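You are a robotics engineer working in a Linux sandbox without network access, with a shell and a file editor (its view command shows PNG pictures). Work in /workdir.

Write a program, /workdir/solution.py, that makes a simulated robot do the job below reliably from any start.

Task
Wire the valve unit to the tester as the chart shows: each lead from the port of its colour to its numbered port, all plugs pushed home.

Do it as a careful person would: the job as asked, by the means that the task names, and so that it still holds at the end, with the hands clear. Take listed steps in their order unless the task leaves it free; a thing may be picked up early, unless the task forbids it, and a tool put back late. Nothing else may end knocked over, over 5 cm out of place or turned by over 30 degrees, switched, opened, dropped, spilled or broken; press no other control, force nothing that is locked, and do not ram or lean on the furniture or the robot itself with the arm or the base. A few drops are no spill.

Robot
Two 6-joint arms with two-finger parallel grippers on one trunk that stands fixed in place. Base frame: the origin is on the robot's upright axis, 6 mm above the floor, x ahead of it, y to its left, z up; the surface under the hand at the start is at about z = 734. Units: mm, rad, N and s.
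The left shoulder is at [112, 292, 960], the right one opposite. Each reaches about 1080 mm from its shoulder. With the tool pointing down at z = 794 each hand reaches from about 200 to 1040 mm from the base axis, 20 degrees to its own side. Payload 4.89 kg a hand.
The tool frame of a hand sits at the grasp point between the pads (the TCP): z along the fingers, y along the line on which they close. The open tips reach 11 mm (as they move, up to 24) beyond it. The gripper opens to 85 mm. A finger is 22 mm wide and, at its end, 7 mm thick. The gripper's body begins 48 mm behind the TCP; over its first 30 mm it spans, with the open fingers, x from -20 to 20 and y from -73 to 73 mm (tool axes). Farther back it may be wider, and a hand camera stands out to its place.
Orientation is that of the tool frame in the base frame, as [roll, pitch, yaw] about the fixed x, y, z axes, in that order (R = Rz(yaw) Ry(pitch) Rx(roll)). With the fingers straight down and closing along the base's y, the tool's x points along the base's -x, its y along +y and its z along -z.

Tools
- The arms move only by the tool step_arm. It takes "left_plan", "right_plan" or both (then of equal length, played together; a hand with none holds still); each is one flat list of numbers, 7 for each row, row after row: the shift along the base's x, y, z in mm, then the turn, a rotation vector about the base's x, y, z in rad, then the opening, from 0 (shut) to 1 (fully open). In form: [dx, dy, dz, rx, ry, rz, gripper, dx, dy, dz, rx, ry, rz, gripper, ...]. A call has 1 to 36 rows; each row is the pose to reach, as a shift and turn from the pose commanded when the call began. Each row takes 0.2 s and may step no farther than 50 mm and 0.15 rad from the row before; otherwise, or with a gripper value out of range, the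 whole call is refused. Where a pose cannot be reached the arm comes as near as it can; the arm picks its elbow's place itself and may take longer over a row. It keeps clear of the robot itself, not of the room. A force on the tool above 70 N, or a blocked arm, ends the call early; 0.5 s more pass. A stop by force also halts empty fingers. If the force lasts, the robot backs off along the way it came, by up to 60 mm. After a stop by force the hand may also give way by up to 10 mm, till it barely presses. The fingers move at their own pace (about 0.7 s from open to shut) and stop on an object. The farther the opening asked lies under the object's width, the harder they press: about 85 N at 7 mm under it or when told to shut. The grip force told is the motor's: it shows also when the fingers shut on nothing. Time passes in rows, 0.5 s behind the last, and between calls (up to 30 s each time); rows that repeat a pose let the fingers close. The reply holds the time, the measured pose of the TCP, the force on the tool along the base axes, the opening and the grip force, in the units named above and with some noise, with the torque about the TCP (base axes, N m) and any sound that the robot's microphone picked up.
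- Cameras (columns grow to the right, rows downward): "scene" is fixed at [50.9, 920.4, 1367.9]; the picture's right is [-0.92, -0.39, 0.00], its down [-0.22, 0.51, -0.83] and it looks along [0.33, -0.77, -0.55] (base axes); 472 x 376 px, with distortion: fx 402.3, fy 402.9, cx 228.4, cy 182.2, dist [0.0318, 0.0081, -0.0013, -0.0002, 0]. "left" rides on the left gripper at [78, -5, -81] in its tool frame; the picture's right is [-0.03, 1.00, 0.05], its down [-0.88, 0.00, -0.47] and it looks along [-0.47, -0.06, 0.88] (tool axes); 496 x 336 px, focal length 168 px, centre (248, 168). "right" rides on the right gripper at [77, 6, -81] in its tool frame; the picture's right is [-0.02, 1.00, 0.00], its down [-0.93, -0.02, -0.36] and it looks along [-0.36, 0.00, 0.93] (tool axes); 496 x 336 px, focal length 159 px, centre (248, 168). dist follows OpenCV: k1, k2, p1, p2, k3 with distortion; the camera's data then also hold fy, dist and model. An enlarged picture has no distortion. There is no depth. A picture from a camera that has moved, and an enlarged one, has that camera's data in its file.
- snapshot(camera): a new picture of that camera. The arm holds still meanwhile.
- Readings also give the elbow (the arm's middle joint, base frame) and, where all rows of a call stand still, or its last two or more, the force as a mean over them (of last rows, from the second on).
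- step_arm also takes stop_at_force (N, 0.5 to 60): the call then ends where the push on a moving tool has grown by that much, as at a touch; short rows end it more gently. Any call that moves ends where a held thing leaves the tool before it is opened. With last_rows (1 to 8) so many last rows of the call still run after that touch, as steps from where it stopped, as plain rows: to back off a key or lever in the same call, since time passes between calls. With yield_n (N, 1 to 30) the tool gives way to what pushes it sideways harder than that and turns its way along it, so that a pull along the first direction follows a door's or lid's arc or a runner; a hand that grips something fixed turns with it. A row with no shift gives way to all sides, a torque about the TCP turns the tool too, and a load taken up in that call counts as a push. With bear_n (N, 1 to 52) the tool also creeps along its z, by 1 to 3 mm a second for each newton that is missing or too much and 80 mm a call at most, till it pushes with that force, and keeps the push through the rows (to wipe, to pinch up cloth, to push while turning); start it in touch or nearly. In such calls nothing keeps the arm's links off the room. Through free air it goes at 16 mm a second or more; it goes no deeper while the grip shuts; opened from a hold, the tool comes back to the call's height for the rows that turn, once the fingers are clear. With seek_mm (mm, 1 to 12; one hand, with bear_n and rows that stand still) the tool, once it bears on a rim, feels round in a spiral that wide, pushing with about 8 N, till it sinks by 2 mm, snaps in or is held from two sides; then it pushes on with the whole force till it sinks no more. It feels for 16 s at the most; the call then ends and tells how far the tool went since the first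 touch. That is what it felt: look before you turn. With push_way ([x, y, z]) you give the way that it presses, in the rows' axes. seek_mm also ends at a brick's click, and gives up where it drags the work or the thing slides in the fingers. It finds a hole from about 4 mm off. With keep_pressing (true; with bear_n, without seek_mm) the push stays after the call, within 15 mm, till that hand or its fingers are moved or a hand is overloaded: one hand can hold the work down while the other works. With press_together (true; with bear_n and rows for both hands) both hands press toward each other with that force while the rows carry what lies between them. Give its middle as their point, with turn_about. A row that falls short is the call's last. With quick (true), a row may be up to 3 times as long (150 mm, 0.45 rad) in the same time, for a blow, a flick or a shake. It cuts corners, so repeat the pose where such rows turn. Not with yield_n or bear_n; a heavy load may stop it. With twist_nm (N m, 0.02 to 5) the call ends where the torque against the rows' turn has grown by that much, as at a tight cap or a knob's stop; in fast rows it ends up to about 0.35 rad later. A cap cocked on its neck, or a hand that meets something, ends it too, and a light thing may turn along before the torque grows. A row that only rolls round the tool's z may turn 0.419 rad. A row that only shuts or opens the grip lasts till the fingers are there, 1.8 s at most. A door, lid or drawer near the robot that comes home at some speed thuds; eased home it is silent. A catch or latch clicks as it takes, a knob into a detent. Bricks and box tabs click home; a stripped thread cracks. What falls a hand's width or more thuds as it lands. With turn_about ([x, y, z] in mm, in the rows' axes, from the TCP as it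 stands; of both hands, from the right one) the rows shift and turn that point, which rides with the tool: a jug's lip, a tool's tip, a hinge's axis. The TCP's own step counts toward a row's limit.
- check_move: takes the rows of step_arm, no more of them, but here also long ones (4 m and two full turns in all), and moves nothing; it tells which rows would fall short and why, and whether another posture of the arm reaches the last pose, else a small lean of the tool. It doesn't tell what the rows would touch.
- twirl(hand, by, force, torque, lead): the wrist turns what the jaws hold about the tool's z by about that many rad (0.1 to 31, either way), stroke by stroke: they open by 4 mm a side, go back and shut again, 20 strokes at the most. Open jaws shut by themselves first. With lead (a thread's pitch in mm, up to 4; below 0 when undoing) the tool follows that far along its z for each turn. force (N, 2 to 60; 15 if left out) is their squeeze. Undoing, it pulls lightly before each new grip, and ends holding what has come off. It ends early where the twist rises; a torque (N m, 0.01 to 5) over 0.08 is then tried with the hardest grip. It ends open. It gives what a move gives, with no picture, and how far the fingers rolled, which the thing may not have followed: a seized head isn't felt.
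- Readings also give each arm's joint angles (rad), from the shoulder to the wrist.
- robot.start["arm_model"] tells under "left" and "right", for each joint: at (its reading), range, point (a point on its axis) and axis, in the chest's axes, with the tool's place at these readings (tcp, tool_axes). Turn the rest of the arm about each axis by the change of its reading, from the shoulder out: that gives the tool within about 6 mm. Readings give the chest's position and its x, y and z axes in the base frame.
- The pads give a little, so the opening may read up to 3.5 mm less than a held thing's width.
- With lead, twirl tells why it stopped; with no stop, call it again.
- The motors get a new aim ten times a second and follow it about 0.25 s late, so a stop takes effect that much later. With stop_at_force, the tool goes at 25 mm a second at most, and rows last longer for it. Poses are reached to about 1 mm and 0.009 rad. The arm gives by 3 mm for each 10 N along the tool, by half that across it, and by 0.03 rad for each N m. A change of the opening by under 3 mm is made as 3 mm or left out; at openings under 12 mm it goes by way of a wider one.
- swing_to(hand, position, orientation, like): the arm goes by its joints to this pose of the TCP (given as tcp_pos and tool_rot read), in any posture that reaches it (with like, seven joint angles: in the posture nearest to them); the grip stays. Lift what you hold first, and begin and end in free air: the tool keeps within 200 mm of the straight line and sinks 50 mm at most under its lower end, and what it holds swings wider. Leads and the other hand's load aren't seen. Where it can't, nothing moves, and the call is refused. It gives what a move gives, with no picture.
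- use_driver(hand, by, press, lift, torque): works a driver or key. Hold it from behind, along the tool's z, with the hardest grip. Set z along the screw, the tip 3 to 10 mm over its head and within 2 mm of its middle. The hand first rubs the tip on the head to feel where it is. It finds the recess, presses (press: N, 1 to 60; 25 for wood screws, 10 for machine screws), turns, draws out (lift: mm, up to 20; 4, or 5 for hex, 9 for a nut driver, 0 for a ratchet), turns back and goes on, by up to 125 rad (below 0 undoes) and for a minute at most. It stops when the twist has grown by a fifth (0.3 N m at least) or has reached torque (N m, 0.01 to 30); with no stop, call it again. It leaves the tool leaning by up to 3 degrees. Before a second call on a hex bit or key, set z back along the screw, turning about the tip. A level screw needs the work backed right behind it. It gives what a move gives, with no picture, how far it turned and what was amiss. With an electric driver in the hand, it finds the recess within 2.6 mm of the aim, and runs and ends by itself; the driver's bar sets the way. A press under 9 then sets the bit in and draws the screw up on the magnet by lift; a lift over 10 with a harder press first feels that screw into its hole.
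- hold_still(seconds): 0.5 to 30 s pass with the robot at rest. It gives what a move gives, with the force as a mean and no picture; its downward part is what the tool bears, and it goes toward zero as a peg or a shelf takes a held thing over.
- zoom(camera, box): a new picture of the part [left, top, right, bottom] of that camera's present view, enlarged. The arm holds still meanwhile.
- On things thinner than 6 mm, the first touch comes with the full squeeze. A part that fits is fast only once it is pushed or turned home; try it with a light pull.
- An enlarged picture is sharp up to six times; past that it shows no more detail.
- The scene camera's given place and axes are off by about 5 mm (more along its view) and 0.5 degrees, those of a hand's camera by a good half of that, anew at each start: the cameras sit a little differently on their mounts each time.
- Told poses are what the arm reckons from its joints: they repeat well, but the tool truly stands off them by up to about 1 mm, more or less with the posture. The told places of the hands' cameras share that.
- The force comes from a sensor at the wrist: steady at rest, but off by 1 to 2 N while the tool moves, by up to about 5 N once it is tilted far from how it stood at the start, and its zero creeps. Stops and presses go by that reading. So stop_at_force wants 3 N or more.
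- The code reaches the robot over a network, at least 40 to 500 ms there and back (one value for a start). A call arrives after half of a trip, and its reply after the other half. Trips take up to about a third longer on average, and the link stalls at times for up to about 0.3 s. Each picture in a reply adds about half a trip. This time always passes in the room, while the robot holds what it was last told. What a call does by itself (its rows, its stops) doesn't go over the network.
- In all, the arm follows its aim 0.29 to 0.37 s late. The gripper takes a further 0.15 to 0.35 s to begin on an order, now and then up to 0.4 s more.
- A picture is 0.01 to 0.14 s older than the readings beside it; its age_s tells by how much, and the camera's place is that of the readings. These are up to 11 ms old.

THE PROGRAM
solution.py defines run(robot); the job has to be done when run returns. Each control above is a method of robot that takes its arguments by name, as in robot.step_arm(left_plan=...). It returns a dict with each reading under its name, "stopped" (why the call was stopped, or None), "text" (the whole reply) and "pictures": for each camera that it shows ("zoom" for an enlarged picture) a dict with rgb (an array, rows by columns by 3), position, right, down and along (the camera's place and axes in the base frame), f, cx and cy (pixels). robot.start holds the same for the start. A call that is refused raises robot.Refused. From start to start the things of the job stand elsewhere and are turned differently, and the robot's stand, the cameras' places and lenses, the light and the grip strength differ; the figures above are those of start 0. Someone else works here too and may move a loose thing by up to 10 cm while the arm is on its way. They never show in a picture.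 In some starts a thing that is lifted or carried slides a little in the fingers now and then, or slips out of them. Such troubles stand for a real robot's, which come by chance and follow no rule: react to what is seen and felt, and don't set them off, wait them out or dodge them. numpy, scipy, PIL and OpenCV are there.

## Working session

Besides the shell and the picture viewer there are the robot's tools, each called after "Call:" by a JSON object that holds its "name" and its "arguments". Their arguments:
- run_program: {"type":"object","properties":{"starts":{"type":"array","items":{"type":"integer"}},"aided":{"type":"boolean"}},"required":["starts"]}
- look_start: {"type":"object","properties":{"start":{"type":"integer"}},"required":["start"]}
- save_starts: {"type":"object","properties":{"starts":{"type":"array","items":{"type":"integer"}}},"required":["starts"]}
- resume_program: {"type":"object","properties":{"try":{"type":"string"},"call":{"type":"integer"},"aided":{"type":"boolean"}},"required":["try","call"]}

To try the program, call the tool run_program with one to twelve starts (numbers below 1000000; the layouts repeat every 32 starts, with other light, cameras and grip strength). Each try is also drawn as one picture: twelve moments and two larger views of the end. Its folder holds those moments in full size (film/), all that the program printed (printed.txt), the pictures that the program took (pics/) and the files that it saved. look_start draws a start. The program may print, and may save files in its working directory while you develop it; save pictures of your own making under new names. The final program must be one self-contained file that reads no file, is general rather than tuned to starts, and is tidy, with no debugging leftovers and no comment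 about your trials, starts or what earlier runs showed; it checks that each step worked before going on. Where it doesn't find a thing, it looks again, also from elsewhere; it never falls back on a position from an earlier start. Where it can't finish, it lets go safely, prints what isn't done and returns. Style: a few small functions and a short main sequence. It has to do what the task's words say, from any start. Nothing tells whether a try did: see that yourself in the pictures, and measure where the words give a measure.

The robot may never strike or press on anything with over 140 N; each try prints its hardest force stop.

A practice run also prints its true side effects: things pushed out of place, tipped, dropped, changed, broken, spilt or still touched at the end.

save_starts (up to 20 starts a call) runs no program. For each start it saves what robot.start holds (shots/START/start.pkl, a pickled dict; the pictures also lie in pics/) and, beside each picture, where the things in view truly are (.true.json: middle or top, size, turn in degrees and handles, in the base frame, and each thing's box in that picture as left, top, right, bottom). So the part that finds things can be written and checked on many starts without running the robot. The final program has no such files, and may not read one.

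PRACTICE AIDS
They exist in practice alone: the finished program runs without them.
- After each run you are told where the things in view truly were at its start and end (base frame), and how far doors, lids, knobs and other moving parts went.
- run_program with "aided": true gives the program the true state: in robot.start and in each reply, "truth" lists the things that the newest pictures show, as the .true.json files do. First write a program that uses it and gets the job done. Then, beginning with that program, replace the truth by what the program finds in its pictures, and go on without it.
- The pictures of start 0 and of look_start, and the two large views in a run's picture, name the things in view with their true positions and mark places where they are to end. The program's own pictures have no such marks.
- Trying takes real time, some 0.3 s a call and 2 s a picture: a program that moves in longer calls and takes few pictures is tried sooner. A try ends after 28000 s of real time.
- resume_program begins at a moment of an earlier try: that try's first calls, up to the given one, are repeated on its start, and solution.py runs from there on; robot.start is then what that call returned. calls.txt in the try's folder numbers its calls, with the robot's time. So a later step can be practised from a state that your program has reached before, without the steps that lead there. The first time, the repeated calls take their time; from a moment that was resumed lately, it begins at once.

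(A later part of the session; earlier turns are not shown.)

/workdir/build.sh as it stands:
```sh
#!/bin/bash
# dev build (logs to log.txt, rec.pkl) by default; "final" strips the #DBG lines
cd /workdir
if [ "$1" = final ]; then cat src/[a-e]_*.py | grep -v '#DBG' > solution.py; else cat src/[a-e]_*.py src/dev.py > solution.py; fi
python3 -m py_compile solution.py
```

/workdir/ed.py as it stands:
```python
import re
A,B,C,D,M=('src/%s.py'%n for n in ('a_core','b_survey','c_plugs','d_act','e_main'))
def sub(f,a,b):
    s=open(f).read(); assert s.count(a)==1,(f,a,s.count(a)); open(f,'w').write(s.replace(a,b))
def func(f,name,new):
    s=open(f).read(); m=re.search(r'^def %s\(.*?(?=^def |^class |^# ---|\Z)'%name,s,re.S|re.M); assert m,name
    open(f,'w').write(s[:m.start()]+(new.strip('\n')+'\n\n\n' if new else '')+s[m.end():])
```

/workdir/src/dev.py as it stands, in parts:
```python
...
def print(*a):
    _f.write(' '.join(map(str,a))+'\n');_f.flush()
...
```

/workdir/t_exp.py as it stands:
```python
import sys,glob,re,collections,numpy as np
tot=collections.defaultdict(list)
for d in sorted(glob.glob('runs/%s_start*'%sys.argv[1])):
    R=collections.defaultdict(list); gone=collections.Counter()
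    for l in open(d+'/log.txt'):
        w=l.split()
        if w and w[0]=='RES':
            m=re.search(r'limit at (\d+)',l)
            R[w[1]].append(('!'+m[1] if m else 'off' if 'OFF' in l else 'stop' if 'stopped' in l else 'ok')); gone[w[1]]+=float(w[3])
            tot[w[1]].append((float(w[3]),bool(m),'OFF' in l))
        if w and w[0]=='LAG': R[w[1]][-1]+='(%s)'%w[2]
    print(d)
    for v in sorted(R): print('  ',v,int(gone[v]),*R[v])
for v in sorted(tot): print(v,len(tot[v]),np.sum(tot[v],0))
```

```bash
cd /workdir && python3 t_exp.py 041
```

```text
runs/041_start406
   5 1232 ok(18) ok(1) !86(7) ok(3) ok(2) ok(16) !70(11) ok(1) ok(0)
   6 1150 ok(6) ok(1) off(22) off(35) !70(6) ok(8) ok(1) !70(7) ok(6)
runs/041_start441
   5 1458 ok(2) off(35) off(19) !70(5) off(40) off(59) off(53) ok(10) ok(8) ok(2)
   6 945 ok(10) off(47) !85(22) off(25) off(30) off(26) ok(4) off(62) off(34) ok(6)
runs/041_start77
   5 1611 off(61) ok(22) ok(3) ok(7) ok(23) off(20) ok(2) off(20) ok(3) ok(10)
   6 1378 ok(2) ok(8) off(35) off(75) off(51) off(26) off(23) !70(24) ok(0) off(58)
runs/041_start87
   5 1603 ok(0) ok(4) ok(1) ok(16) off(30) ok(1) ok(4) ok(1) ok(1) off(68)
   6 1735 ok(1) ok(21) ok(5) ok(5) ok(0) ok(2) ok(2) ok(1) ok(1) ok(3)
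5 39 [5.904e+03 3.000e+00 1.000e+01]
6 39 [5.208e+03 4.000e+00 1.400e+01]
```

```bash
cd /workdir && for f in runs/03[1-7]_start*/solution.py; do echo $f $(sed -n '/^def tug_out/,/^def slide_out/p' $f | md5sum | cut -c1-6); done | awk '!s[$2]++'; grep -c "^slide" runs/0[23]*/log.txt | grep -v ":0" | tr '\n' ' '; echo; grep -c "^tug" runs/03*/log.txt | grep -v ":0" | tr '\n' ' '; sed -n '/^def tug_out/,/^def slide_out/p' src/d_act.py; sed -n '/^def connect/,/^def let_go/p' src/d_act.py; for r in 032 033; do f=$(ls -d runs/${r}_start* | head -1); sed -n '/^def tug_out/,/^def slide_out/p' $f/solution.py; done; python3 lg.py runs/033_start* | cut -c1-250 | head -30
```

```text
runs/031_start54/solution.py 23f4f1
runs/032_start20/solution.py 459c48
runs/033_start20/solution.py 68dc0d
runs/036_start87/solution.py c74088
runs/037_start107/solution.py 8de6a0
runs/020_start72/log.txt:2 runs/021_start77/log.txt:1 runs/021_start78/log.txt:1 runs/021_start80/log.txt:1 runs/030_start22/log.txt:3 runs/030_start24/log.txt:1 runs/030_start54/log.txt:7 runs/031_start54/log.txt:1 runs/035_start54/log.txt:1 runs/035_start85/log.txt:1 runs/035_start86/log.txt:2 runs/035_start87/log.txt:3 runs/035_start92/log.txt:1 runs/037_start110/log.txt:2 runs/037_start119/log.txt:1 runs/037_start86/log.txt:2 runs/037_start87/log.txt:1 runs/037_start93/log.txt:1 
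runs/031_start54/log.txt:1 runs/032_start20/log.txt:3 runs/033_start20/log.txt:1 runs/034_start54/log.txt:1 runs/035_start54/log.txt:1 runs/035_start85/log.txt:1 runs/035_start86/log.txt:2 runs/035_start87/log.txt:4 runs/035_start89/log.txt:3 runs/035_start92/log.txt:1 runs/037_start89/log.txt:1 def tug_out(bench, port, plug):
    """Draws a plug toward the open bench by its cord. False if there is no room to take the cord."""
    hand, tug = port.hand, plan_tug(bench, port.hand, plug, port.luck)
    if not tug:
        return False
    held, (ahead, aside, _) = bench.local(tug.place)[1], bench.local(plug.place)
    place = bench.middle + bench.frame @ (-140, held + np.clip(held - aside, -80, 80), 60)
    print('tug', bench.local(plug.place)[:2].round(), bench.local(tug.place)[:2].round())  #DBG
    bench.make_way(hand, [tug.place, place])
    take(hand, tug, CORD)
    if ahead < 5 - EDGE:    # the plug may hang far down
        carry(hand, bench.middle + bench.frame @ (-90, held, 310))
        carry(hand, place)
    draw_out(bench, hand, tug, place)
    return True


def slide_out(bench, port, plug):
def connect(bench, port, plug):
    """Plugs a port, or first brings the plug to where it can be taken well."""
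    hand = port.hand
    bench.make_way(hand, [plug.place])
    plug, sheet = look_close(bench, hand, plug)
    grasp = plan_grasp(bench, hand, plug, sheet, port.luck)
    if not grasp or (grasp.cost > 45 and port.tries % 3):
        remedies = (tug_out, slide_out) if port.misses % 2 else (slide_out, tug_out)
        if any(remedy(bench, port, plug) for remedy in remedies):
            return
    if not grasp:
        raise Failed("there is no room to take hold of the plug")
    take(hand, grasp)
    if grasp.ready:
        port.misses = 0
        plug_in(hand, port, np.array([-grasp.along, 0, bench.top[hand] + HALF_WIDTH - hand.read("tcp_pos")[2]]))
        port.home = True
    else:
        draw_out(bench, hand, grasp, grasp.place + free_spot(bench, hand, plug.place, plug) - plug.place)


def let_go(bench, hand, plug):
def tug_out(bench, port, plug):
    """Draws a plug toward the open bench by its cord. False if there is no room to take the cord."""
    hand, tug = port.hand, plan_tug(bench, port.hand, plug, port.luck)
    if not tug:
        return False
    held, aside = bench.local(tug.place)[1], bench.local(plug.place)[1]
    near = bench.middle + bench.frame @ (-EDGE / 2, held + np.clip(held - aside, -100, 100), 0)
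    place = free_spot(bench, hand, near, plug)
    print('tug', bench.local(plug.place)[:2].round(), bench.local(tug.place)[:2].round())  #DBG
    bench.make_way(hand, [tug.place, place])
    take(hand, tug, CORD)
    draw_out(bench, hand, tug, place)
    return True


def slide_out(bench, port, plug):
def tug_out(bench, port, plug):
    """Draws a plug toward the open bench by its cord. False if there is no room to take the cord."""
    hand, tug = port.hand, plan_tug(bench, port.hand, plug, port.luck)
    if not tug:
        return False
    held, (ahead, aside, _) = bench.local(tug.place)[1], bench.local(plug.place)
    near = bench.middle + bench.frame @ (-EDGE / 2, held + np.clip(held - aside, -100, 100), 0)
    place = free_spot(bench, hand, near, plug)
    print('tug', bench.local(plug.place)[:2].round(), bench.local(tug.place)[:2].round())  #DBG
    bench.make_way(hand, [tug.place, place])
    take(hand, tug, CORD)
    if ahead < 5 - EDGE:    # the plug may hang far down
        carry(hand, bench.middle + bench.frame @ (-90, held, 310))
        carry(hand, place + 50 * UP)
    draw_out(bench, hand, tug, place)
    return True


def slide_out(bench, port, plug):

### runs/033_start20 

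 v blue #5 [-325. 186.] grasp cost -91 [-0.38 0. 0.] 20 0 False; tug [-325. 186.] [-310. 145.]; gap 2.0; draw out [-195. 130.]
ok:vb24 All five
 inspect x1 last: -0.2/0.55 -0.0/0.55 -0.0/0.50 -0.0/0.54 -0.0/0.45 -0.5/0.51 -0.5/0.55 -0.5/0.55 -0.5/0.49 -0.2/0.47
```

```bash
cd /workdir && python3 - <<'EOF'
from ed import *
sub(D,"remedies = (tug_out, slide_out) if port.misses % 2 else (slide_out, tug_out)","remedies = (tug_out, slide_out) if port.tries % 4 else (slide_out, tug_out)")
EOF
./build.sh
```

```text
(no output)
```

Call:
{"name": "run_program", "arguments": {"starts": [87,441,406,77,54,265,22,72,110,85], "aided": false}}

```text
start 87: the program ran to its end; ended at 671 s after 335 calls; force stops 0; side effects: none; picture: runs/042_start87/film.png
truly, at the start (base frame, mm): red test lead middle [424.0, -41.0, 749.0]; red test plug middle [527.0, 253.0, 754.0], turned 65.0 degrees; red test plug middle [324.0, -339.0, 754.0], turned -14.0 degrees; blue test lead middle [376.0, 52.0, 749.0]; blue test plug middle [436.0, 358.0, 754.0], turned 42.0 degrees; blue test plug middle [372.0, -261.0, 754.0], turned -83.0 degrees; yellow test lead middle [659.0, 98.0, 749.0]; yellow test plug middle [670.0, 400.0, 754.0], turned 93.0 degrees; yellow test plug middle [607.0, -207.0, 754.0], turned -51.0 degrees; green test lead middle [424.0, -27.0, 750.0]; green test plug middle [438.0, 287.0, 754.0], turned -43.0 degrees; green test plug middle [411.0, -341.0, 754.0], turned -137.0 degrees; purple test lead middle [489.0, 64.0, 750.0]; purple test plug middle [505.0, 361.0, 754.0], turned -115.0 degrees; purple test plug middle [455.0, -228.0, 754.0], turned -40.0 degrees; lead chart middle [882.0, -43.0, 903.0], turned -114.0 degrees
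truly, at the end (base frame, mm): red test lead middle [505.0, 95.0, 771.0]; red test plug middle [672.0, 242.0, 802.0], turned 116.0 degrees; red test plug middle [640.0, -46.0, 802.0], turned 102.0 degrees; blue test lead middle [501.0, 60.0, 768.0]; blue test plug middle [661.0, 142.0, 802.0], turned 42.0 degrees; blue test plug middle [635.0, -96.0, 802.0], turned 176.0 degrees; yellow test lead middle [545.0, 100.0, 763.0]; yellow test plug middle [678.0, 291.0, 802.0], turned -38.0 degrees; yellow test plug middle [629.0, -146.0, 802.0], turned 150.0 degrees; green test lead middle [493.0, -36.0, 767.0]; green test plug middle [656.0, 93.0, 802.0], turned -22.0 degrees; green test plug middle [624.0, -196.0, 802.0], turned 106.0 degrees; purple test lead middle [528.0, -13.0, 766.0]; purple test plug middle [667.0, 192.0, 802.0], turned -10.0 degrees; purple test plug middle [618.0, -245.0, 802.0], turned -169.0 degrees

start 441: the program ran to its end; ended at 752 s after 370 calls; force stops 0; side effects: none; picture: runs/042_start441/film.png
truly, at the start (base frame, mm): red test lead middle [439.0, -10.0, 733.0]; red test plug middle [482.0, 295.0, 738.0], turned -80.0 degrees; red test plug middle [388.0, -314.0, 738.0], turned -87.0 degrees; blue test lead middle [376.0, -22.0, 734.0]; blue test plug middle [395.0, 275.0, 738.0], turned -91.0 degrees; blue test plug middle [279.0, -294.0, 738.0], turned -104.0 degrees; yellow test lead middle [472.0, 79.0, 735.0]; yellow test plug middle [469.0, 383.0, 738.0], turned -169.0 degrees; yellow test plug middle [504.0, -205.0, 738.0], turned -47.0 degrees; green test lead middle [480.0, 61.0, 733.0]; green test plug middle [500.0, 375.0, 738.0], turned 150.0 degrees; green test plug middle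 [461.0, -253.0, 738.0], turned 50.0 degrees; purple test lead middle [260.0, 9.0, 731.0]; purple test plug middle [287.0, 294.0, 738.0], turned -179.0 degrees; purple test plug middle [376.0, -256.0, 738.0], turned -33.0 degrees; lead chart middle [806.0, 89.0, 897.0], turned -99.0 degrees
truly, at the end (base frame, mm): red test lead middle [415.0, 115.0, 752.0]; red test plug middle [530.0, 313.0, 787.0], turned 46.0 degrees; red test plug middle [543.0, 24.0, 787.0], turned 93.0 degrees; blue test lead middle [417.0, 37.0, 755.0]; blue test plug middle [534.0, 213.0, 786.0], turned 3.0 degrees; blue test plug middle [545.0, -26.0, 787.0], turned 51.0 degrees; yellow test lead middle [421.0, 130.0, 753.0]; yellow test plug middle [527.0, 363.0, 787.0], turned -179.0 degrees; yellow test plug middle [547.0, -76.0, 786.0], turned 167.0 degrees; green test lead middle [414.0, 46.0, 751.0]; green test plug middle [536.0, 164.0, 786.0], turned 44.0 degrees; green test plug middle [549.0, -126.0, 787.0], turned 117.0 degrees; purple test lead middle [423.0, 32.0, 758.0]; purple test plug middle [532.0, 263.0, 787.0], turned -176.0 degrees; purple test plug middle [551.0, -176.0, 786.0], turned -144.0 degrees

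start 406: the program ran to its end; ended at 893 s after 456 calls; force stops 0; side effects: none; picture: runs/042_start406/film.png
truly, at the start (base frame, mm): red test lead middle [403.0, -89.0, 734.0]; red test plug middle [498.0, 195.0, 739.0], turned -80.0 degrees; red test plug middle [394.0, -380.0, 739.0], turned -96.0 degrees; blue test lead middle [295.0, 13.0, 734.0]; blue test plug middle [314.0, 308.0, 739.0], turned 174.0 degrees; blue test plug middle [283.0, -294.0, 739.0], turned -79.0 degrees; yellow test lead middle [517.0, -121.0, 734.0]; yellow test plug middle [572.0, 161.0, 739.0], turned -55.0 degrees; yellow test plug middle [526.0, -386.0, 739.0], turned -59.0 degrees; green test lead middle [368.0, -99.0, 734.0]; green test plug middle [414.0, 212.0, 739.0], turned -138.0 degrees; green test plug middle [324.0, -411.0, 739.0], turned -47.0 degrees; purple test lead middle [350.0, 38.0, 735.0]; purple test plug middle [425.0, 307.0, 739.0], turned -165.0 degrees; purple test plug middle [325.0, -268.0, 739.0], turned -57.0 degrees; lead chart middle [836.0, 2.0, 884.0], turned -89.0 degrees
truly, at the end (base frame, mm): red test lead middle [436.0, 27.0, 752.0]; red test plug middle [588.0, 189.0, 788.0], turned -20.0 degrees; red test plug middle [569.0, -100.0, 788.0], turned 140.0 degrees; blue test lead middle [419.0, -7.0, 755.0]; blue test plug middle [581.0, 89.0, 788.0], turned 5.0 degrees; blue test plug middle [565.0, -150.0, 788.0], turned 112.0 degrees; yellow test lead middle [462.0, 20.0, 751.0]; yellow test plug middle [591.0, 239.0, 788.0], turned 32.0 degrees; yellow test plug middle [562.0, -200.0, 788.0], turned -177.0 degrees; green test lead middle [423.0, -101.0, 752.0]; green test plug middle [578.0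, 40.0, 787.0], turned 20.0 degrees; green test plug middle [558.0, -250.0, 788.0], turned 15.0 degrees; purple test lead middle [453.0, -70.0, 759.0]; purple test plug middle [585.0, 139.0, 788.0], turned -10.0 degrees; purple test plug middle [555.0, -300.0, 788.0], turned -48.0 degrees

start 77: the program ran to its end; ended at 702 s after 373 calls; force stops 0; side effects: none; picture: runs/042_start77/film.png
truly, at the start (base frame, mm): red test lead middle [554.0, 90.0, 742.0]; red test plug middle [551.0, 404.0, 745.0], turned -122.0 degrees; red test plug middle [578.0, -223.0, 745.0], turned -47.0 degrees; blue test lead middle [338.0, -70.0, 739.0]; blue test plug middle [347.0, 216.0, 745.0], turned 76.0 degrees; blue test plug middle [406.0, -371.0, 745.0], turned -22.0 degrees; yellow test lead middle [561.0, -97.0, 741.0]; yellow test plug middle [611.0, 212.0, 745.0], turned -104.0 degrees; yellow test plug middle [526.0, -409.0, 745.0], turned -28.0 degrees; green test lead middle [547.0, 60.0, 742.0]; green test plug middle [568.0, 337.0, 745.0], turned -63.0 degrees; green test plug middle [498.0, -236.0, 745.0], turned -87.0 degrees; purple test lead middle [484.0, 25.0, 740.0]; purple test plug middle [469.0, 296.0, 745.0], turned -87.0 degrees; purple test plug middle [421.0, -243.0, 745.0], turned -99.0 degrees
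truly, at the end (base frame, mm): red test lead middle [497.0, 56.0, 759.0]; red test plug middle [620.0, 212.0, 793.0], turned 66.0 degrees; red test plug middle [612.0, -78.0, 793.0], turned 115.0 degrees; blue test lead middle [458.0, -2.0, 759.0]; blue test plug middle [617.0, 112.0, 793.0], turned 12.0 degrees; blue test plug middle [611.0, -128.0, 793.0], turned 91.0 degrees; yellow test lead middle [513.0, 28.0, 753.0]; yellow test plug middle [621.0, 262.0, 793.0], turned 0.0 degrees; yellow test plug middle [610.0, -178.0, 793.0], turned -123.0 degrees; green test lead middle [501.0, -54.0, 761.0]; green test plug middle [616.0, 62.0, 793.0], turned 131.0 degrees; green test plug middle [609.0, -228.0, 793.0], turned -91.0 degrees; purple test lead middle [495.0, -45.0, 761.0]; purple test plug middle [618.0, 162.0, 793.0], turned 48.0 degrees; purple test plug middle [607.0, -278.0, 793.0], turned 134.0 degrees

start 54: the program ran to its end; ended at 748 s after 409 calls; force stops 0; side effects: none; picture: runs/042_start54/film.png
truly, at the start (base frame, mm): red test lead middle [404.0, -90.0, 734.0]; red test plug middle [498.0, 198.0, 739.0], turned -74.0 degrees; red test plug middle [393.0, -389.0, 739.0], turned -84.0 degrees; blue test lead middle [295.0, 15.0, 734.0]; blue test plug middle [316.0, 315.0, 739.0], turned 152.0 degrees; blue test plug middle [283.0, -294.0, 739.0], turned -79.0 degrees; yellow test lead middle [519.0, -116.0, 734.0]; yellow test plug middle [572.0, 175.0, 739.0], turned -59.0 degrees; yellow test plug middle [526.0, -387.0, 739.0], turned -71.0 degrees; green test lead middle [368.0, -99.0, 734.0]; green test plug middle [414.0, 212.0, 739.0], turned -139.0 degrees; green test plug middle [324.0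, -411.0, 739.0], turned -46.0 degrees; purple test lead middle [350.0, 39.0, 735.0]; purple test plug middle [426.0, 308.0, 739.0], turned -172.0 degrees; purple test plug middle [325.0, -268.0, 739.0], turned -56.0 degrees; lead chart middle [836.0, 2.0, 884.0], turned -89.0 degrees
truly, at the end (base frame, mm): red test lead middle [441.0, 16.0, 751.0]; red test plug middle [588.0, 189.0, 787.0], turned -3.0 degrees; red test plug middle [569.0, -100.0, 788.0], turned 163.0 degrees; blue test lead middle [418.0, -9.0, 755.0]; blue test plug middle [581.0, 89.0, 787.0], turned -5.0 degrees; blue test plug middle [565.0, -150.0, 787.0], turned 170.0 degrees; yellow test lead middle [468.0, 17.0, 750.0]; yellow test plug middle [591.0, 239.0, 787.0], turned -10.0 degrees; yellow test plug middle [562.0, -200.0, 787.0], turned 164.0 degrees; green test lead middle [420.0, -94.0, 752.0]; green test plug middle [578.0, 40.0, 787.0], turned -17.0 degrees; green test plug middle [558.0, -250.0, 787.0], turned 169.0 degrees; purple test lead middle [453.0, -70.0, 759.0]; purple test plug middle [585.0, 139.0, 787.0], turned -13.0 degrees; purple test plug middle [555.0, -300.0, 788.0], turned 163.0 degrees

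start 265: the program ran to its end; ended at 934 s after 520 calls; force stops 0; side effects: none; picture: runs/042_start265/film.png
truly, at the start (base frame, mm): red test lead middle [537.0, 194.0, 744.0]; red test plug middle [528.0, 499.0, 748.0], turned -63.0 degrees; red test plug middle [503.0, -104.0, 748.0], turned -118.0 degrees; blue test lead middle [319.0, 267.0, 743.0]; blue test plug middle [293.0, 557.0, 748.0], turned -118.0 degrees; blue test plug middle [358.0, -29.0, 748.0], turned -64.0 degrees; yellow test lead middle [493.0, 247.0, 744.0]; yellow test plug middle [476.0, 559.0, 748.0], turned -127.0 degrees; yellow test plug middle [534.0, -56.0, 749.0], turned -68.0 degrees; green test lead middle [437.0, 124.0, 744.0]; green test plug middle [459.0, 433.0, 748.0], turned -135.0 degrees; green test plug middle [382.0, -184.0, 748.0], turned -28.0 degrees; purple test lead middle [449.0, 157.0, 744.0]; purple test plug middle [364.0, 416.0, 748.0], turned -97.0 degrees; purple test plug middle [470.0, -134.0, 748.0], turned -66.0 degrees
truly, at the end (base frame, mm): red test lead middle [476.0, 290.0, 763.0]; red test plug middle [574.0, 454.0, 797.0], turned -85.0 degrees; red test plug middle [605.0, 165.0, 797.0], turned 96.0 degrees; blue test lead middle [455.0, 183.0, 762.0]; blue test plug middle [584.0, 354.0, 797.0], turned 53.0 degrees; blue test plug middle [610.0, 116.0, 797.0], turned -155.0 degrees; yellow test lead middle [481.0, 274.0, 760.0]; yellow test plug middle [568.0, 503.0, 797.0], turned 21.0 degrees; yellow test plug middle [616.0, 66.0, 797.0], turned 117.0 degrees; green test lead middle [456.0, 156.0, 764.0]; green test plug middle [590.0, 305.0, 797.0], turned 52.0 degrees; green test plug middle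 [621.0, 16.0, 797.0], turned 161.0 degrees; purple test lead middle [484.0, 181.0, 764.0]; purple test plug middle [579.0, 404.0, 797.0], turned 38.0 degrees; purple test plug middle [627.0, -33.0, 797.0], turned 179.0 degrees

start 22: the program ran to its end; ended at 780 s after 394 calls; force stops 0; side effects: none; picture: runs/042_start22/film.png
truly, at the start (base frame, mm): red test lead middle [403.0, -89.0, 734.0]; red test plug middle [498.0, 197.0, 739.0], turned -74.0 degrees; red test plug middle [394.0, -383.0, 739.0], turned -89.0 degrees; blue test lead middle [295.0, 14.0, 734.0]; blue test plug middle [316.0, 314.0, 739.0], turned 158.0 degrees; blue test plug middle [283.0, -294.0, 739.0], turned -79.0 degrees; yellow test lead middle [518.0, -117.0, 734.0]; yellow test plug middle [570.0, 172.0, 739.0], turned -51.0 degrees; yellow test plug middle [526.0, -387.0, 739.0], turned -60.0 degrees; green test lead middle [368.0, -99.0, 734.0]; green test plug middle [414.0, 212.0, 739.0], turned -138.0 degrees; green test plug middle [324.0, -411.0, 739.0], turned -46.0 degrees; purple test lead middle [350.0, 39.0, 735.0]; purple test plug middle [425.0, 307.0, 739.0], turned -172.0 degrees; purple test plug middle [325.0, -268.0, 739.0], turned -62.0 degrees; lead chart middle [836.0, 2.0, 884.0], turned -89.0 degrees
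truly, at the end (base frame, mm): red test lead middle [439.0, 20.0, 752.0]; red test plug middle [588.0, 189.0, 788.0], turned -4.0 degrees; red test plug middle [569.0, -100.0, 788.0], turned 123.0 degrees; blue test lead middle [420.0, -7.0, 754.0]; blue test plug middle [581.0, 89.0, 788.0], turned 22.0 degrees; blue test plug middle [565.0, -150.0, 788.0], turned 158.0 degrees; yellow test lead middle [468.0, 16.0, 751.0]; yellow test plug middle [592.0, 239.0, 787.0], turned 11.0 degrees; yellow test plug middle [562.0, -200.0, 787.0], turned 166.0 degrees; green test lead middle [429.0, -108.0, 754.0]; green test plug middle [578.0, 40.0, 788.0], turned 50.0 degrees; green test plug middle [558.0, -250.0, 788.0], turned 163.0 degrees; purple test lead middle [449.0, -68.0, 756.0]; purple test plug middle [585.0, 139.0, 788.0], turned 9.0 degrees; purple test plug middle [555.0, -300.0, 788.0], turned 177.0 degrees

start 72: the program ran to its end; ended at 582 s after 316 calls; force stops 0; side effects: none; picture: runs/042_start72/film.png
truly, at the start (base frame, mm): red test lead middle [812.0, 161.0, 739.0]; red test plug middle [888.0, 431.0, 743.0], turned -155.0 degrees; red test plug middle [733.0, -123.0, 743.0], turned -167.0 degrees; blue test lead middle [579.0, -19.0, 738.0]; blue test plug middle [596.0, 268.0, 743.0], turned -79.0 degrees; blue test plug middle [580.0, -313.0, 743.0], turned -78.0 degrees; yellow test lead middle [769.0, 18.0, 741.0]; yellow test plug middle [790.0, 300.0, 743.0], turned -71.0 degrees; yellow test plug middle [762.0, -269.0, 743.0], turned -140.0 degrees; green test lead middle [707.0, 58.0, 738.0]; green test plug middle [737.0, 355.0, 747.0], turned 6.0 degrees; green test plug middle [718.0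, -206.0, 743.0], turned -107.0 degrees; purple test lead middle [625.0, 171.0, 740.0]; purple test plug middle [769.0, 417.0, 744.0], turned 161.0 degrees; purple test plug middle [577.0, -104.0, 743.0], turned -2.0 degrees
truly, at the end (base frame, mm): red test lead middle [722.0, 188.0, 753.0]; red test plug middle [857.0, 288.0, 791.0], turned 19.0 degrees; red test plug middle [829.0, 0.0, 791.0], turned 151.0 degrees; blue test lead middle [686.0, 69.0, 756.0]; blue test plug middle [847.0, 189.0, 791.0], turned -3.0 degrees; blue test plug middle [824.0, -50.0, 791.0], turned 176.0 degrees; yellow test lead middle [739.0, 126.0, 751.0]; yellow test plug middle [862.0, 338.0, 791.0], turned -13.0 degrees; yellow test plug middle [819.0, -100.0, 791.0], turned 164.0 degrees; green test lead middle [683.0, 25.0, 752.0]; green test plug middle [843.0, 139.0, 791.0], turned -47.0 degrees; green test plug middle [814.0, -150.0, 791.0], turned 174.0 degrees; purple test lead middle [727.0, 38.0, 761.0]; purple test plug middle [852.0, 238.0, 791.0], turned 19.0 degrees; purple test plug middle [810.0, -199.0, 791.0], turned 175.0 degrees

start 110: the program ran to its end; ended at 899 s after 467 calls; force stops 0; side effects: none; picture: runs/042_start110/film.png
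truly, at the start (base frame, mm): red test lead middle [548.0, -60.0, 737.0]; red test plug middle [563.0, 255.0, 742.0], turned -35.0 degrees; red test plug middle [533.0, -374.0, 742.0], turned -40.0 degrees; blue test lead middle [340.0, 117.0, 737.0]; blue test plug middle [392.0, 411.0, 742.0], turned -80.0 degrees; blue test plug middle [269.0, -177.0, 742.0], turned -109.0 degrees; yellow test lead middle [477.0, 148.0, 738.0]; yellow test plug middle [626.0, 406.0, 742.0], turned -158.0 degrees; yellow test plug middle [475.0, -148.0, 742.0], turned -45.0 degrees; green test lead middle [525.0, 122.0, 737.0]; green test plug middle [535.0, 430.0, 742.0], turned -122.0 degrees; green test plug middle [525.0, -190.0, 742.0], turned -64.0 degrees; purple test lead middle [318.0, 37.0, 737.0]; purple test plug middle [311.0, 320.0, 742.0], turned -129.0 degrees; purple test plug middle [297.0, -238.0, 742.0], turned -47.0 degrees; lead chart middle [803.0, -94.0, 899.0], turned -100.0 degrees
truly, at the end (base frame, mm): red test lead middle [455.0, 103.0, 756.0]; red test plug middle [586.0, 267.0, 790.0], turned -177.0 degrees; red test plug middle [569.0, -23.0, 791.0], turned 29.0 degrees; blue test lead middle [425.0, 73.0, 754.0]; blue test plug middle [580.0, 167.0, 790.0], turned -8.0 degrees; blue test plug middle [566.0, -73.0, 790.0], turned 129.0 degrees; yellow test lead middle [458.0, 100.0, 757.0]; yellow test plug middle [589.0, 317.0, 790.0], turned -91.0 degrees; yellow test plug middle [563.0, -123.0, 790.0], turned -154.0 degrees; green test lead middle [449.0, 23.0, 756.0]; green test plug middle [577.0, 117.0, 790.0], turned -22.0 degrees; green test plug middle [560.0, -172.0, 790.0], turned -94.0 degrees; purple test lead middle [452.0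, 4.0, 762.0]; purple test plug middle [583.0, 217.0, 790.0], turned 138.0 degrees; purple test plug middle [557.0, -222.0, 790.0], turned -41.0 degrees

start 85: the program ran to its end; ended at 662 s after 356 calls; force stops 0; side effects: none; picture: runs/042_start85/film.png
truly, at the start (base frame, mm): red test lead middle [529.0, 141.0, 747.0]; red test plug middle [570.0, 441.0, 752.0], turned -95.0 degrees; red test plug middle [492.0, -153.0, 752.0], turned -105.0 degrees; blue test lead middle [446.0, 17.0, 748.0]; blue test plug middle [423.0, 328.0, 752.0], turned 169.0 degrees; blue test plug middle [471.0, -292.0, 752.0], turned -63.0 degrees; yellow test lead middle [569.0, 124.0, 748.0]; yellow test plug middle [598.0, 435.0, 752.0], turned -153.0 degrees; yellow test plug middle [533.0, -186.0, 752.0], turned -40.0 degrees; green test lead middle [552.0, 43.0, 747.0]; green test plug middle [618.0, 349.0, 752.0], turned -128.0 degrees; green test plug middle [506.0, -265.0, 752.0], turned -77.0 degrees; purple test lead middle [476.0, 49.0, 748.0]; purple test plug middle [459.0, 333.0, 752.0], turned -110.0 degrees; purple test plug middle [409.0, -250.0, 752.0], turned -80.0 degrees; lead chart middle [869.0, 8.0, 909.0], turned -112.0 degrees
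truly, at the end (base frame, mm): red test lead middle [486.0, 143.0, 767.0]; red test plug middle [641.0, 286.0, 800.0], turned 72.0 degrees; red test plug middle [620.0, -3.0, 800.0], turned 137.0 degrees; blue test lead middle [481.0, 46.0, 767.0]; blue test plug middle [634.0, 186.0, 800.0], turned 0.0 degrees; blue test plug middle [616.0, -53.0, 800.0], turned -105.0 degrees; yellow test lead middle [516.0, 127.0, 763.0]; yellow test plug middle [645.0, 336.0, 800.0], turned -58.0 degrees; yellow test plug middle [613.0, -103.0, 800.0], turned 105.0 degrees; green test lead middle [509.0, 29.0, 772.0]; green test plug middle [630.0, 136.0, 800.0], turned 3.0 degrees; green test plug middle [609.0, -153.0, 800.0], turned 86.0 degrees; purple test lead middle [510.0, 42.0, 766.0]; purple test plug middle [637.0, 236.0, 800.0], turned -6.0 degrees; purple test plug middle [605.0, -203.0, 800.0], turned 178.0 degrees
```

```bash
cd /workdir && python3 lg.py runs/042_start* | grep -v "^$" | cut -c1-260
```

```text
### runs/042_start110 
 t red #64 [-31. 200.] grasp cost 19 [1.52 0. 0.] 22 0 False; tug [-33. 202.] [-41. -25.]; gap 0.0; FAIL: the fingers did not get a clean hold.
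 t red #81 [-31. 200.] grasp cost 28 [1.5 0. 0.] 22 0 False; tug [-33. 202.] [-41. -18.]; gap 0.0; FAIL: the fingers did not get a clean hold.
 t red #98 [-31. 200.] grasp cost 21 [1.52 -0.3 0.] 22 0 False; tug [-33. 202.] [-41. -33.]; gap 0.0; FAIL: the fingers did not get a clean hold.
 t red #115 [-31. 200.] grasp cost 2 [-0.06 0. 0.] 0 0 False; slide [-79.3 -10.54 0.] [-0.05 -0. -0.73]
 v green #131 [-43. -238.] grasp cost 26 [-1.64 0. 0.25] 21.0 -3 False; gap 16.7; draw out [-146. -232.]
ok:vy24 ok:tg24 ok:vr36 ok:vg24 ok:vb24 ok:tb36 
 t red #301 [-121. 180.] grasp cost 7 [2.3 0. 0.] 23.0 -3 True; gap 15.2; held [3.82 -0.12 -20.08] off [2.75 -0.1 -3.1 0.21] 0.78; FAIL: the plug has slid in the fingers.
 t purple #324 [-288. 255.] grasp cost 12 [1.78 0. 0.] 25.0 -11 False; gap 15.2; draw out [-237. 244.]
ok:tr24 
 t yellow #370 [-12. 331.] grasp cost 20 [0.84 -0.6 0.] 25.0 0 False; gap 14.8; draw out [-80. 326.]
ok:ty24 ok:vp36 ok:tp36 All five leads are wired as the chart shows.
 inspect x1 last: -0.0/0.52 0.2/0.54 -0.2/0.50 -0.0/0.52 -0.0/0.43 -0.5/0.53 -0.5/0.57 -0.5/0.58 -0.5/0.55 -0.8/0.54
### runs/042_start22 
 t yellow #64 [-23. 195.] grasp cost -34 [1.04 0. 0.] 22 0 False; tug [-26. 197.] [-7. 10.]; gap 3.1; draw out [-140. -70.]
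ok:ty24 
 t red #108 [-106. 219.] grasp cost 163 [0.77 0. 0.] 25.0 0 True; grasp cost -61 [0.91 0. 0.] 22 0 False; tug [-104. 218.] [-140. 178.]; gap 3.1; draw out [-140. 138.]
ok:vy24 ok:tg24 ok:vr24 ok:tr24 ok:tp36 ok:vp24 
 v green #278 [-230. -390.] grasp cost 14 [-1.57 0.3 0.] 25.0 -3 False; gap 14.8; draw out [-190. -373.]
ok:vg36 ok:tb36 
 v blue #348 [-282. -276.] grasp cost 14 [-1.64 0.3 0.] 25.0 -3 False; gap 14.8; draw out [-240. -243.]
ok:vb36 All five leads are wired as the chart shows.
 inspect x1 last: -0.0/0.51 -0.2/0.47 -0.2/0.52 -0.2/0.48 -0.2/0.44 -0.2/0.56 -0.0/0.56 -0.0/0.57 -0.0/0.51 -0.2/0.49
### runs/042_start265 
 t red #64 [-50. 265.] grasp cost 26 [1.68 0. -0.25] 21.0 -3 False; gap 15.2; draw out [-151. 262.]
ok:vy24 ok:vr24 ok:vp24 ok:tp24 
 t blue #182 [-282. 349.] grasp cost 14 [0.87 0. 0.] 25.0 10 False; gap 14.8; draw out [-223. 352.]
ok:vb24 ok:tb24 ok:vg24 
 t green #275 [-118. 200.] grasp cost 196 [1.64 0. 0.] 21.0 15 False; grasp cost -10 [1.32 0. 0.] 22 0 False; tug [-119. 201.] [-129. 136.]; gap 2.8; draw out [-140. 71.]; FAIL: the lead caught or slipped on the way.
 t green #295 [-116. 188.] grasp cost 165 [1.57 0. 0.] 25.0 15 False; grasp cost -41 [1.31 0. 0.] 22 0 False; tug [-115. 189.] [-171. 54.]; gap 3.2; draw out [-140. -26.]
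ok:tr24 ok:ty24 
 t green #369 [-120. 124.] grasp cost 354 [1.43 0. 0.] 25.0 15 False; gap 15.9; draw out [-166. 160.]; FAIL: the lead caught or slipped on the way.
 t green #388 [-181. 155.] grasp cost 51 [1.47 0.6 0.] 21.0 -15 False; grasp cost 3 [0.11 0. 0.] 0 0 False; slide [-34.79 37.91 0.] [-0.47 0.14 0.5]; FAIL: the fingertips slid off the plug.
 t green #405 [-179. 157.] grasp cost 18 [1.43 0. 0.] 21.0 -15 False; gap 14.8; draw out [-214. 200.]
 t green #423 [-210. 213.] grasp cost 23 [1.5 0. 0.] 23.0 -15 False; gap 14.8; draw out [-203. 130.]
 t green #441 [-198. 144.] grasp cost -2 [1.4 0. 0.] 25.0 -3 True; gap 15.2; held [3.95 -0.35 -19.17] off [0.44 -0.38 0.85 0.03] 0.79; push 24 10.6 snap; gap 15.2; push 24 10.2 ; push 36 14.5 ; shoulder 2.0 1.74
ok:tp24 All five leads are wired as the chart shows.
 inspect x2 last: -0.5/0.51 -0.2/0.45 -0.5/0.47 -0.5/0.50 -0.8/0.41 -0.2/0.48 -0.0/0.48 -0.0/0.51 -0.2/0.45 -0.2/0.48
### runs/042_start406 
 t yellow #64 [-21. 184.] grasp cost -19 [0.77 0. 0.] 22 0 False; tug [-25. 187.] [-55. -74.]; gap 2.9; draw out [-140. -154.]
 t yellow #83 [-36. 106.] grasp cost 28 [1.08 0. -0.25] 21.0 -11 False; gap 15.6; draw out [-95. 102.]
ok:vy36 ok:tg48 ok:ty36 
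 t red #180 [-107. 219.] grasp cost 156 [0.7 0. 0.] 25.0 0 True; grasp cost -59 [0.92 0. 0.] 22 0 False; tug [-102. 217.] [-145. 172.]; gap 2.9; draw out [-140. 127.]
ok:vr36 
 t red #225 [-102. 181.] grasp cost 75 [0.59 0. 0.] 21.0 15 False; grasp cost -57 [0.76 0. 0.] 22 0 False; tug [-102. 183.] [-158. 137.]; gap 3.3; draw out [-140. 91.]
 t red #244 [-97. 153.] grasp cost 27 [0.7 0. 0.] 21.0 15 False; gap 14.7; draw out [-144. 180.]
ok:tr24 ok:tp36 ok:vp36 ok:tb48 
 v blue #366 [-281. -283.] grasp cost 14 [-1.64 0.3 0.] 25.0 -3 False; gap 15.2; draw out [-205. -263.]
ok:vb36 
 v green #410 [-231. -388.] grasp cost 14 [-1.61 0.3 0.] 25.0 -3 False; gap 15.2; draw out [-190. -373.]
ok:vg36 All five leads are wired as the chart shows.
 inspect x1 last: -0.2/0.57 -0.2/0.57 -0.5/0.53 -0.5/0.53 -0.5/0.46 -0.2/0.53 -0.2/0.54 -0.5/0.57 -0.5/0.56 -0.5/0.54
### runs/042_start441 
 t green #64 [-37. 277.] grasp cost 38 [1.61 -0.6 -0.25] 21.0 -11 False; gap 16.9; draw out [-126. 256.]
ok:vy24 ok:tg24 ok:vg24 ok:vr24 ok:vp24 
 v blue #207 [-285. -382.] grasp cost 14 [-2.37 0.3 0.] 25.0 -3 False; gap 15.1; draw out [-230. -350.]
ok:tb24 ok:tr24 ok:ty24 
 t purple #300 [-260. 193.] grasp cost 14 [1.47 0.3 0.] 25.0 -3 False; gap 15.1; draw out [-221. 168.]
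ok:tp24 ok:vb24 All five leads are wired as the chart shows.
 inspect x1 last: -0.2/0.50 -0.2/0.46 -0.5/0.45 -0.2/0.50 -0.5/0.41 -0.5/0.50 -0.5/0.53 -0.2/0.52 -0.2/0.50 -0.5/0.48
### runs/042_start54 
 t yellow #64 [-20. 198.] grasp cost -34 [1.04 0. 0.] 22 0 False; tug [-26. 201.] [-6. 13.]; gap 3.2; draw out [-140. -67.]
ok:ty24 
 t red #108 [-105. 219.] grasp cost 153 [0.8 0. 0.] 25.0 0 True; grasp cost -61 [0.93 0. 0.] 22 0 False; tug [-103. 219.] [-139. 177.]; gap 3.6; draw out [-140. 134.]
ok:vy24 ok:tg24 ok:vr24 
 t red #202 [-117. 187.] grasp cost 23 [0.91 0. 0.] 23.0 -15 False; gap 14.8; draw out [-163. 188.]
ok:tp24 ok:vp24 ok:tr24 
 v green #295 [-230. -383.] grasp cost 14 [-1.75 0.3 0.] 25.0 -3 False; gap 14.8; draw out [-189. -368.]
ok:vg24 ok:tb24 
 v blue #364 [-281. -274.] grasp cost 14 [-1.68 0.3 0.] 25.0 -3 False; gap 15.1; draw out [-235. -253.]
ok:vb24 All five leads are wired as the chart shows.
 inspect x1 last: -0.0/0.52 -0.0/0.52 -0.0/0.55 -0.0/0.52 -0.2/0.44 -0.5/0.53 -0.5/0.51 -0.2/0.55 -0.0/0.49 -0.5/0.49
### runs/042_start72 
ok:vr24 ok:vy24 ok:vg24 
 t green #139 [-136. 269.] grasp cost -1 [1.26 0. 0.] 25.0 -7 True; gap 15.1; held [6.97 0.28 -16.24] off [1.94 0.34 -3.15 0.13] 0.75; push 24 9.8 snap
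ok:ty24 ok:tr24 ok:tp24 ok:vp24 ok:tb24 ok:vb24 All five leads are wired as the chart shows.
 inspect x1 last: -0.2/0.52 -0.5/0.47 -0.8/0.48 -0.2/0.49 -0.8/0.41 -0.2/0.51 -0.0/0.55 -0.2/0.57 -0.2/0.53 -0.5/0.45
### runs/042_start77 
 v red #64 [-42. -208.] grasp cost 26 [-1.54 0. 0.25] 21.0 -3 False; gap 16.8; draw out [-191. -157.]
 t yellow #82 [-24. 215.] grasp cost -23 [1.68 0. 0.] 22 0 False; tug [-20. 216.] [-61. -23.]; gap 3.1; draw out [-140. -103.]
 t yellow #101 [-53. 119.] grasp cost 24 [0.94 0.3 0.] 23.0 -3 False; gap 15.1; draw out [-164. 54.]
ok:vr36 ok:tg24 ok:vy24 ok:ty24 ok:vg24 ok:tr24 ok:tp24 ok:vp24 ok:tb36 ok:vb24 All five leads are wired as the chart shows.
 inspect x1 last: 0.2/0.53 -0.0/0.44 -0.0/0.46 -0.0/0.44 -0.5/0.41 0.2/0.50 -0.0/0.58 0.2/0.55 0.5/0.53 0.2/0.52
### runs/042_start85 
 t green #64 [-38. 275.] grasp cost 30 [1.43 0.3 -0.25] 21.0 -3 False; gap 16.9; draw out [-136. 269.]
ok:vr24 ok:tg36 ok:vg36 ok:vy24 
 t red #184 [-91. 368.] grasp cost 14 [1.57 0. 0.] 25.0 10 False; gap 14.8; draw out [-86. 420.]
ok:tr36 
 v blue #228 [-136. -364.] grasp cost -2 [-1.64 0. 0.] 25.0 -3 True; gap 15.1; held [2.28 0.12 -21.77] off [-3.68 -0. 4.64 0.19] 0.69; push 24 6.0 ; push 36 10.0 snap
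ok:tb24 ok:tp24 ok:ty24 ok:vp24 All five leads are wired as the chart shows.
 inspect x1 last: -0.5/0.53 -0.5/0.52 -0.2/0.57 -0.2/0.56 -0.8/0.47 -0.5/0.53 -0.5/0.54 -0.5/0.55 -0.8/0.52 -0.2/0.45
### runs/042_start87 
 v yellow #64 [-28. -229.] grasp cost -30 [-1.79 0. 0.] 22 0 False; tug [-26. -230.] [-36. -22.]; gap 3.2; draw out [-140. 58.]
ok:vy24 ok:tp24 ok:vp24 
 t green #158 [-248. 233.] grasp cost -2 [1.54 0. 0.] 25.0 -3 True; gap 15.2; held [3.48 -0.01 -20.15] off [-0.77 -0.04 2.07 0.12] 0.8; push 24 10.2 snap
ok:vb24 ok:tb24 ok:vg24 ok:vr24 ok:tr24 ok:ty24 All five leads are wired as the chart shows.
 inspect x1 last: -0.2/0.53 -0.2/0.51 -0.0/0.55 -0.0/0.54 0.2/0.50 -0.2/0.53 -0.0/0.58 -0.5/0.55 -0.5/0.54 -0.8/0.53
```

```bash
cd /workdir && sed -n '/#64 /,/#84 /p' runs/042_start110/log.txt | cut -c1-200; grep -h -A8 "^tug" runs/035*/log.txt runs/037*/log.txt runs/042*/log.txt | grep -B1 "^gap" | grep -v "^--" | paste - - | awk '{print $(NF-3),$(NF-2),$NF}' | tr '\n' ';'; cat > solution.py <<'EOF'
def run(robot):
    print(robot.start["left_finger_gap"], robot.start["left_tcp_pos"])
    robot.zoom(camera="left", box=[170, 170, 350, 292])
    r = robot.step_arm(left_plan=[0,0,10,0,0,0,0, 0,0,20,0,0,0,0, 0,0,30,0,0,0,0])
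    print(r["left_finger_gap"], r["stopped"])
    robot.zoom(camera="left", box=[170, 170, 350, 292])
EOF
```

```text
  #64 zoom {'camera': 'right', 'box': [109, 0, 453, 233]}
== next t red #64 [-31. 200.] b(-214,347|1.05) p(-266,-296|1.05) p(-286,250|1.04) b(-298,-237|1.03) g(-70,374|1.02) g(-42,-235|0.98) y(19,358|0.96) y(-96,-196|0.93) r(-30,199|0.93) r(-26,-419|0.92)
  #65 F 93.3 l [569.6, 287.1, 874.0] [3.142, -0.002, -1.716] [0.2, 0.3, -0.4] 85.1 0.1  
  #66 zoom {'camera': 'left', 'box': [102, 0, 369, 181]}
  #67 check_move every row is in reach
grasp cost 19 [1.52 0.   0.  ] 22 0 False
tug [-33. 202.] [-41. -25.]
  #68 F 98.2 r [401.7, -448.1, 1034.4] [-3.14, -0.08, 3.079] [0.7, 0.5, 0.0] 85.1 0.0  
  #69 F 100.6 l [540.4, 23.5, 875.1] [3.142, 0.0, -1.625] [0.2, 0.3, -0.1] 21.7 0.0  
  #70 F 102.2 l [540.4, 23.8, 789.2] [3.14, 0.0, -1.625] [0.1, 0.3, -0.1] 21.7 0.0  
  #71 F6 105.2 l [541.0, 23.7, 762.5] [3.14, 0.0, -1.625] [-0.1, 0.7, 1.1] 21.7 0.2 stopped in row 11 (left hand): the force on the tool changed by as much as was asked; the  
  #72 F 106.4 l [540.7, 23.8, 763.4] [3.14, 0.0, -1.625] [0.1, 0.1, 0.0] 21.7 0.0  
  #73 F 108.0 l [540.7, 23.8, 763.4] [3.14, 0.0, -1.625] [0.3, 0.2, 0.0] 0.0 61.1  
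gap 0.0
The red plug for the tester needs another go: the fingers did not get a clean hold.
  #74 F 109.5 l [540.7, 23.8, 763.4] [3.14, 0.0, -1.625] [0.2, 0.2, -0.2] 12.0 0.0  
  #75 F 110.7 l [541.0, 23.7, 813.7] [3.142, 0.0, -1.625] [0.3, 0.0, -0.7] 12.0 0.1  
  #76 F 111.9 l [540.7, 23.8, 874.7] [3.142, 0.0, -1.625] [0.4, 0.1, -0.8] 12.0 0.1  
  #77 F 115.5 l [450.8, 354.5, 1034.5] [-3.136, -0.082, 3.079] [0.0, -0.1, -0.4] 85.1 0.1  
  #78 F 116.8 l [452.1, 354.9, 1034.6] [-3.136, -0.082, 3.079] [0.0, -0.4, -0.5] 85.1 0.2  
  #79 F 119.2 r [413.9, -244.0, 1034.3] [-3.14, -0.078, 3.079] [0.6, -0.3, 0.6] 85.1 0.1  
  #80 zoom {'camera': 'left', 'box': [87, 27, 369, 219]}
  #81 zoom {'camera': 'right', 'box': [109, 0, 453, 233]}
== next t red #81 [-31. 200.] p(-266,-296|1.05) b(-215,347|1.05) p(-286,250|1.04) b(-297,-237|1.03) g(-70,376|1.02) g(-42,-235|0.98) y(18,358|0.95) r(-25,-419|0.93) y(-97,-197|0.93) r(-30,200|0.92)
  #82 F 124.7 l [568.5, 287.3, 874.0] [3.14, -0.002, -1.674] [0.0, 0.7, -0.2] 85.1 0.0  
  #83 zoom {'camera': 'left', 'box': [104, 0, 370, 181]}
  #84 check_move every row is in reach
3.6 22.0 3.6;0.0 21.5 0.0;0.0 38.9 0.0;0.0 38.6 0.0;0.0 28.0 0.0;2.4 35.3 2.4;2.8 35.0 2.8;70 N'} 3.2;3.1 49.6 3.1;2.8 50.2 2.8;3.1 49.6 3.1;0.0 30.6 0.0;3.1 50.0 3.1;0.0 61.1 0.0;0.0 61.5 0.0;0.0 58.7 0.0;3.1 45.6 3.1;3.1 45.7 3.1;2.8 38.0 2.8;3.2 37.9 3.2;2.9 58.6 2.9;2.9 58.7 2.9;3.3 58.4 3.3;3.2 21.7 3.2;3.6 21.8 3.6;3.1 53.5 3.1;3.2 34.4 3.2;
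```

```bash
cd /workdir && grep -A8 "^tug" runs/035*/log.txt runs/037*/log.txt runs/042*/log.txt | grep -B4 "gap 0.0" | grep "F6\|gap" | cut -c1-170; cat sheets.py; python3 sheets.py runs/042_start110 63 64
```

```text
runs/035_start85/log.txt-  #173 F6 305.3 l [591.5, 395.7, 768.7] [3.14, 0.002, -1.784] [0.3, 0.2, 0.2] 20.2 0.0 stopped in row 11 (left hand): the force on the tool chang
runs/035_start85/log.txt-gap 0.0
runs/035_start86/log.txt-  #79 F6 120.1 l [574.6, -21.0, 759.5] [-3.137, 0.0, -2.163] [-0.2, 1.2, 1.4] 20.0 0.0 stopped in row 11 (left hand): the force on the tool chang
runs/035_start86/log.txt-gap 0.0
runs/035_start86/log.txt-  #230 F6 432.8 l [486.7, -94.5, 760.2] [-3.133, 0.007, -2.538] [0.1, 1.1, 3.3] 20.0 0.4 stopped in row 11 (left hand): the force on the tool cha
runs/035_start86/log.txt-gap 0.0
runs/035_start87/log.txt-  #79 F6 129.4 r [620.6, 4.1, 773.3] [3.14, -0.002, -1.789] [-1.1, -0.9, 2.8] 20.0 0.2 stopped in row 11 (right hand): the force on the tool chan
runs/035_start87/log.txt-gap 0.0
runs/035_start92/log.txt-  #78 F6 120.9 l [534.0, 266.3, 771.2] [3.136, 0.302, -2.308] [-0.5, -0.5, 1.5] 20.0 0.2 stopped in row 11 (left hand): the force on the tool cha
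runs/035_start92/log.txt-gap 0.0
runs/042_start110/log.txt-  #71 F6 105.2 l [541.0, 23.7, 762.5] [3.14, 0.0, -1.625] [-0.1, 0.7, 1.1] 21.7 0.2 stopped in row 11 (left hand): the force on the tool changed
runs/042_start110/log.txt-gap 0.0
runs/042_start110/log.txt-  #88 F6 136.1 l [540.4, 31.4, 762.2] [3.14, -0.002, -1.644] [0.0, 0.7, 1.1] 22.0 0.6 stopped in row 12 (left hand): the force on the tool chang
runs/042_start110/log.txt-gap 0.0
runs/042_start110/log.txt-  #105 F6 166.9 l [540.6, 17.3, 764.5] [3.142, -0.304, -1.621] [-0.5, 1.5, 1.5] 22.0 0.4 stopped in row 11 (left hand): the force on the tool ch
runs/042_start110/log.txt-gap 0.0
from off import *
r=sys.argv[1]
ims=[]
Zs,log=zooms(r)
for n,f in states(r)[int(sys.argv[2]):int(sys.argv[3])]:
    b=load_state(f); row=[]
    for h,(i,c,p) in zip(b.hands,[z for z in Zs if z[0]<=n][-2:]):
        v=View(p,h.gains,h.shift,h.turn)
        middle = b.middle + b.frame @ (-160, h.sign * 230, HALF_WIDTH)
        row.append(bgr(level_sheet(v, middle, b.yaw, (210, 230), 1.4).rgb[::-1,::-1]*1.4))
    ims.append(np.hstack(row))
if len(ims)%2: ims.append(0*ims[0])
cv2.imwrite('sheets.png',np.vstack([np.hstack(ims[i:i+2]) for i in range(0,len(ims),2)]))Traceback (most recent call last):
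  File "/workdir/sheets.py", line 13, in <module>
    cv2.imwrite('sheets.png',np.vstack([np.hstack(ims[i:i+2]) for i in range(0,len(ims),2)]))
                             ~~~~~~~~~^^^^^^^^^^^^^^^^^^^^^^^^^^^^^^^^^^^^^^^^^^^^^^^^^^^^^^
    return _nx.concatenate(arrs, 0, dtype=dtype, casting=casting)
           ~~~~~~~~~~~~~~~^^^^^^^^^^^^^^^^^^^^^^^^^^^^^^^^^^^^^^^
ValueError: need at least one array to concatenate
```

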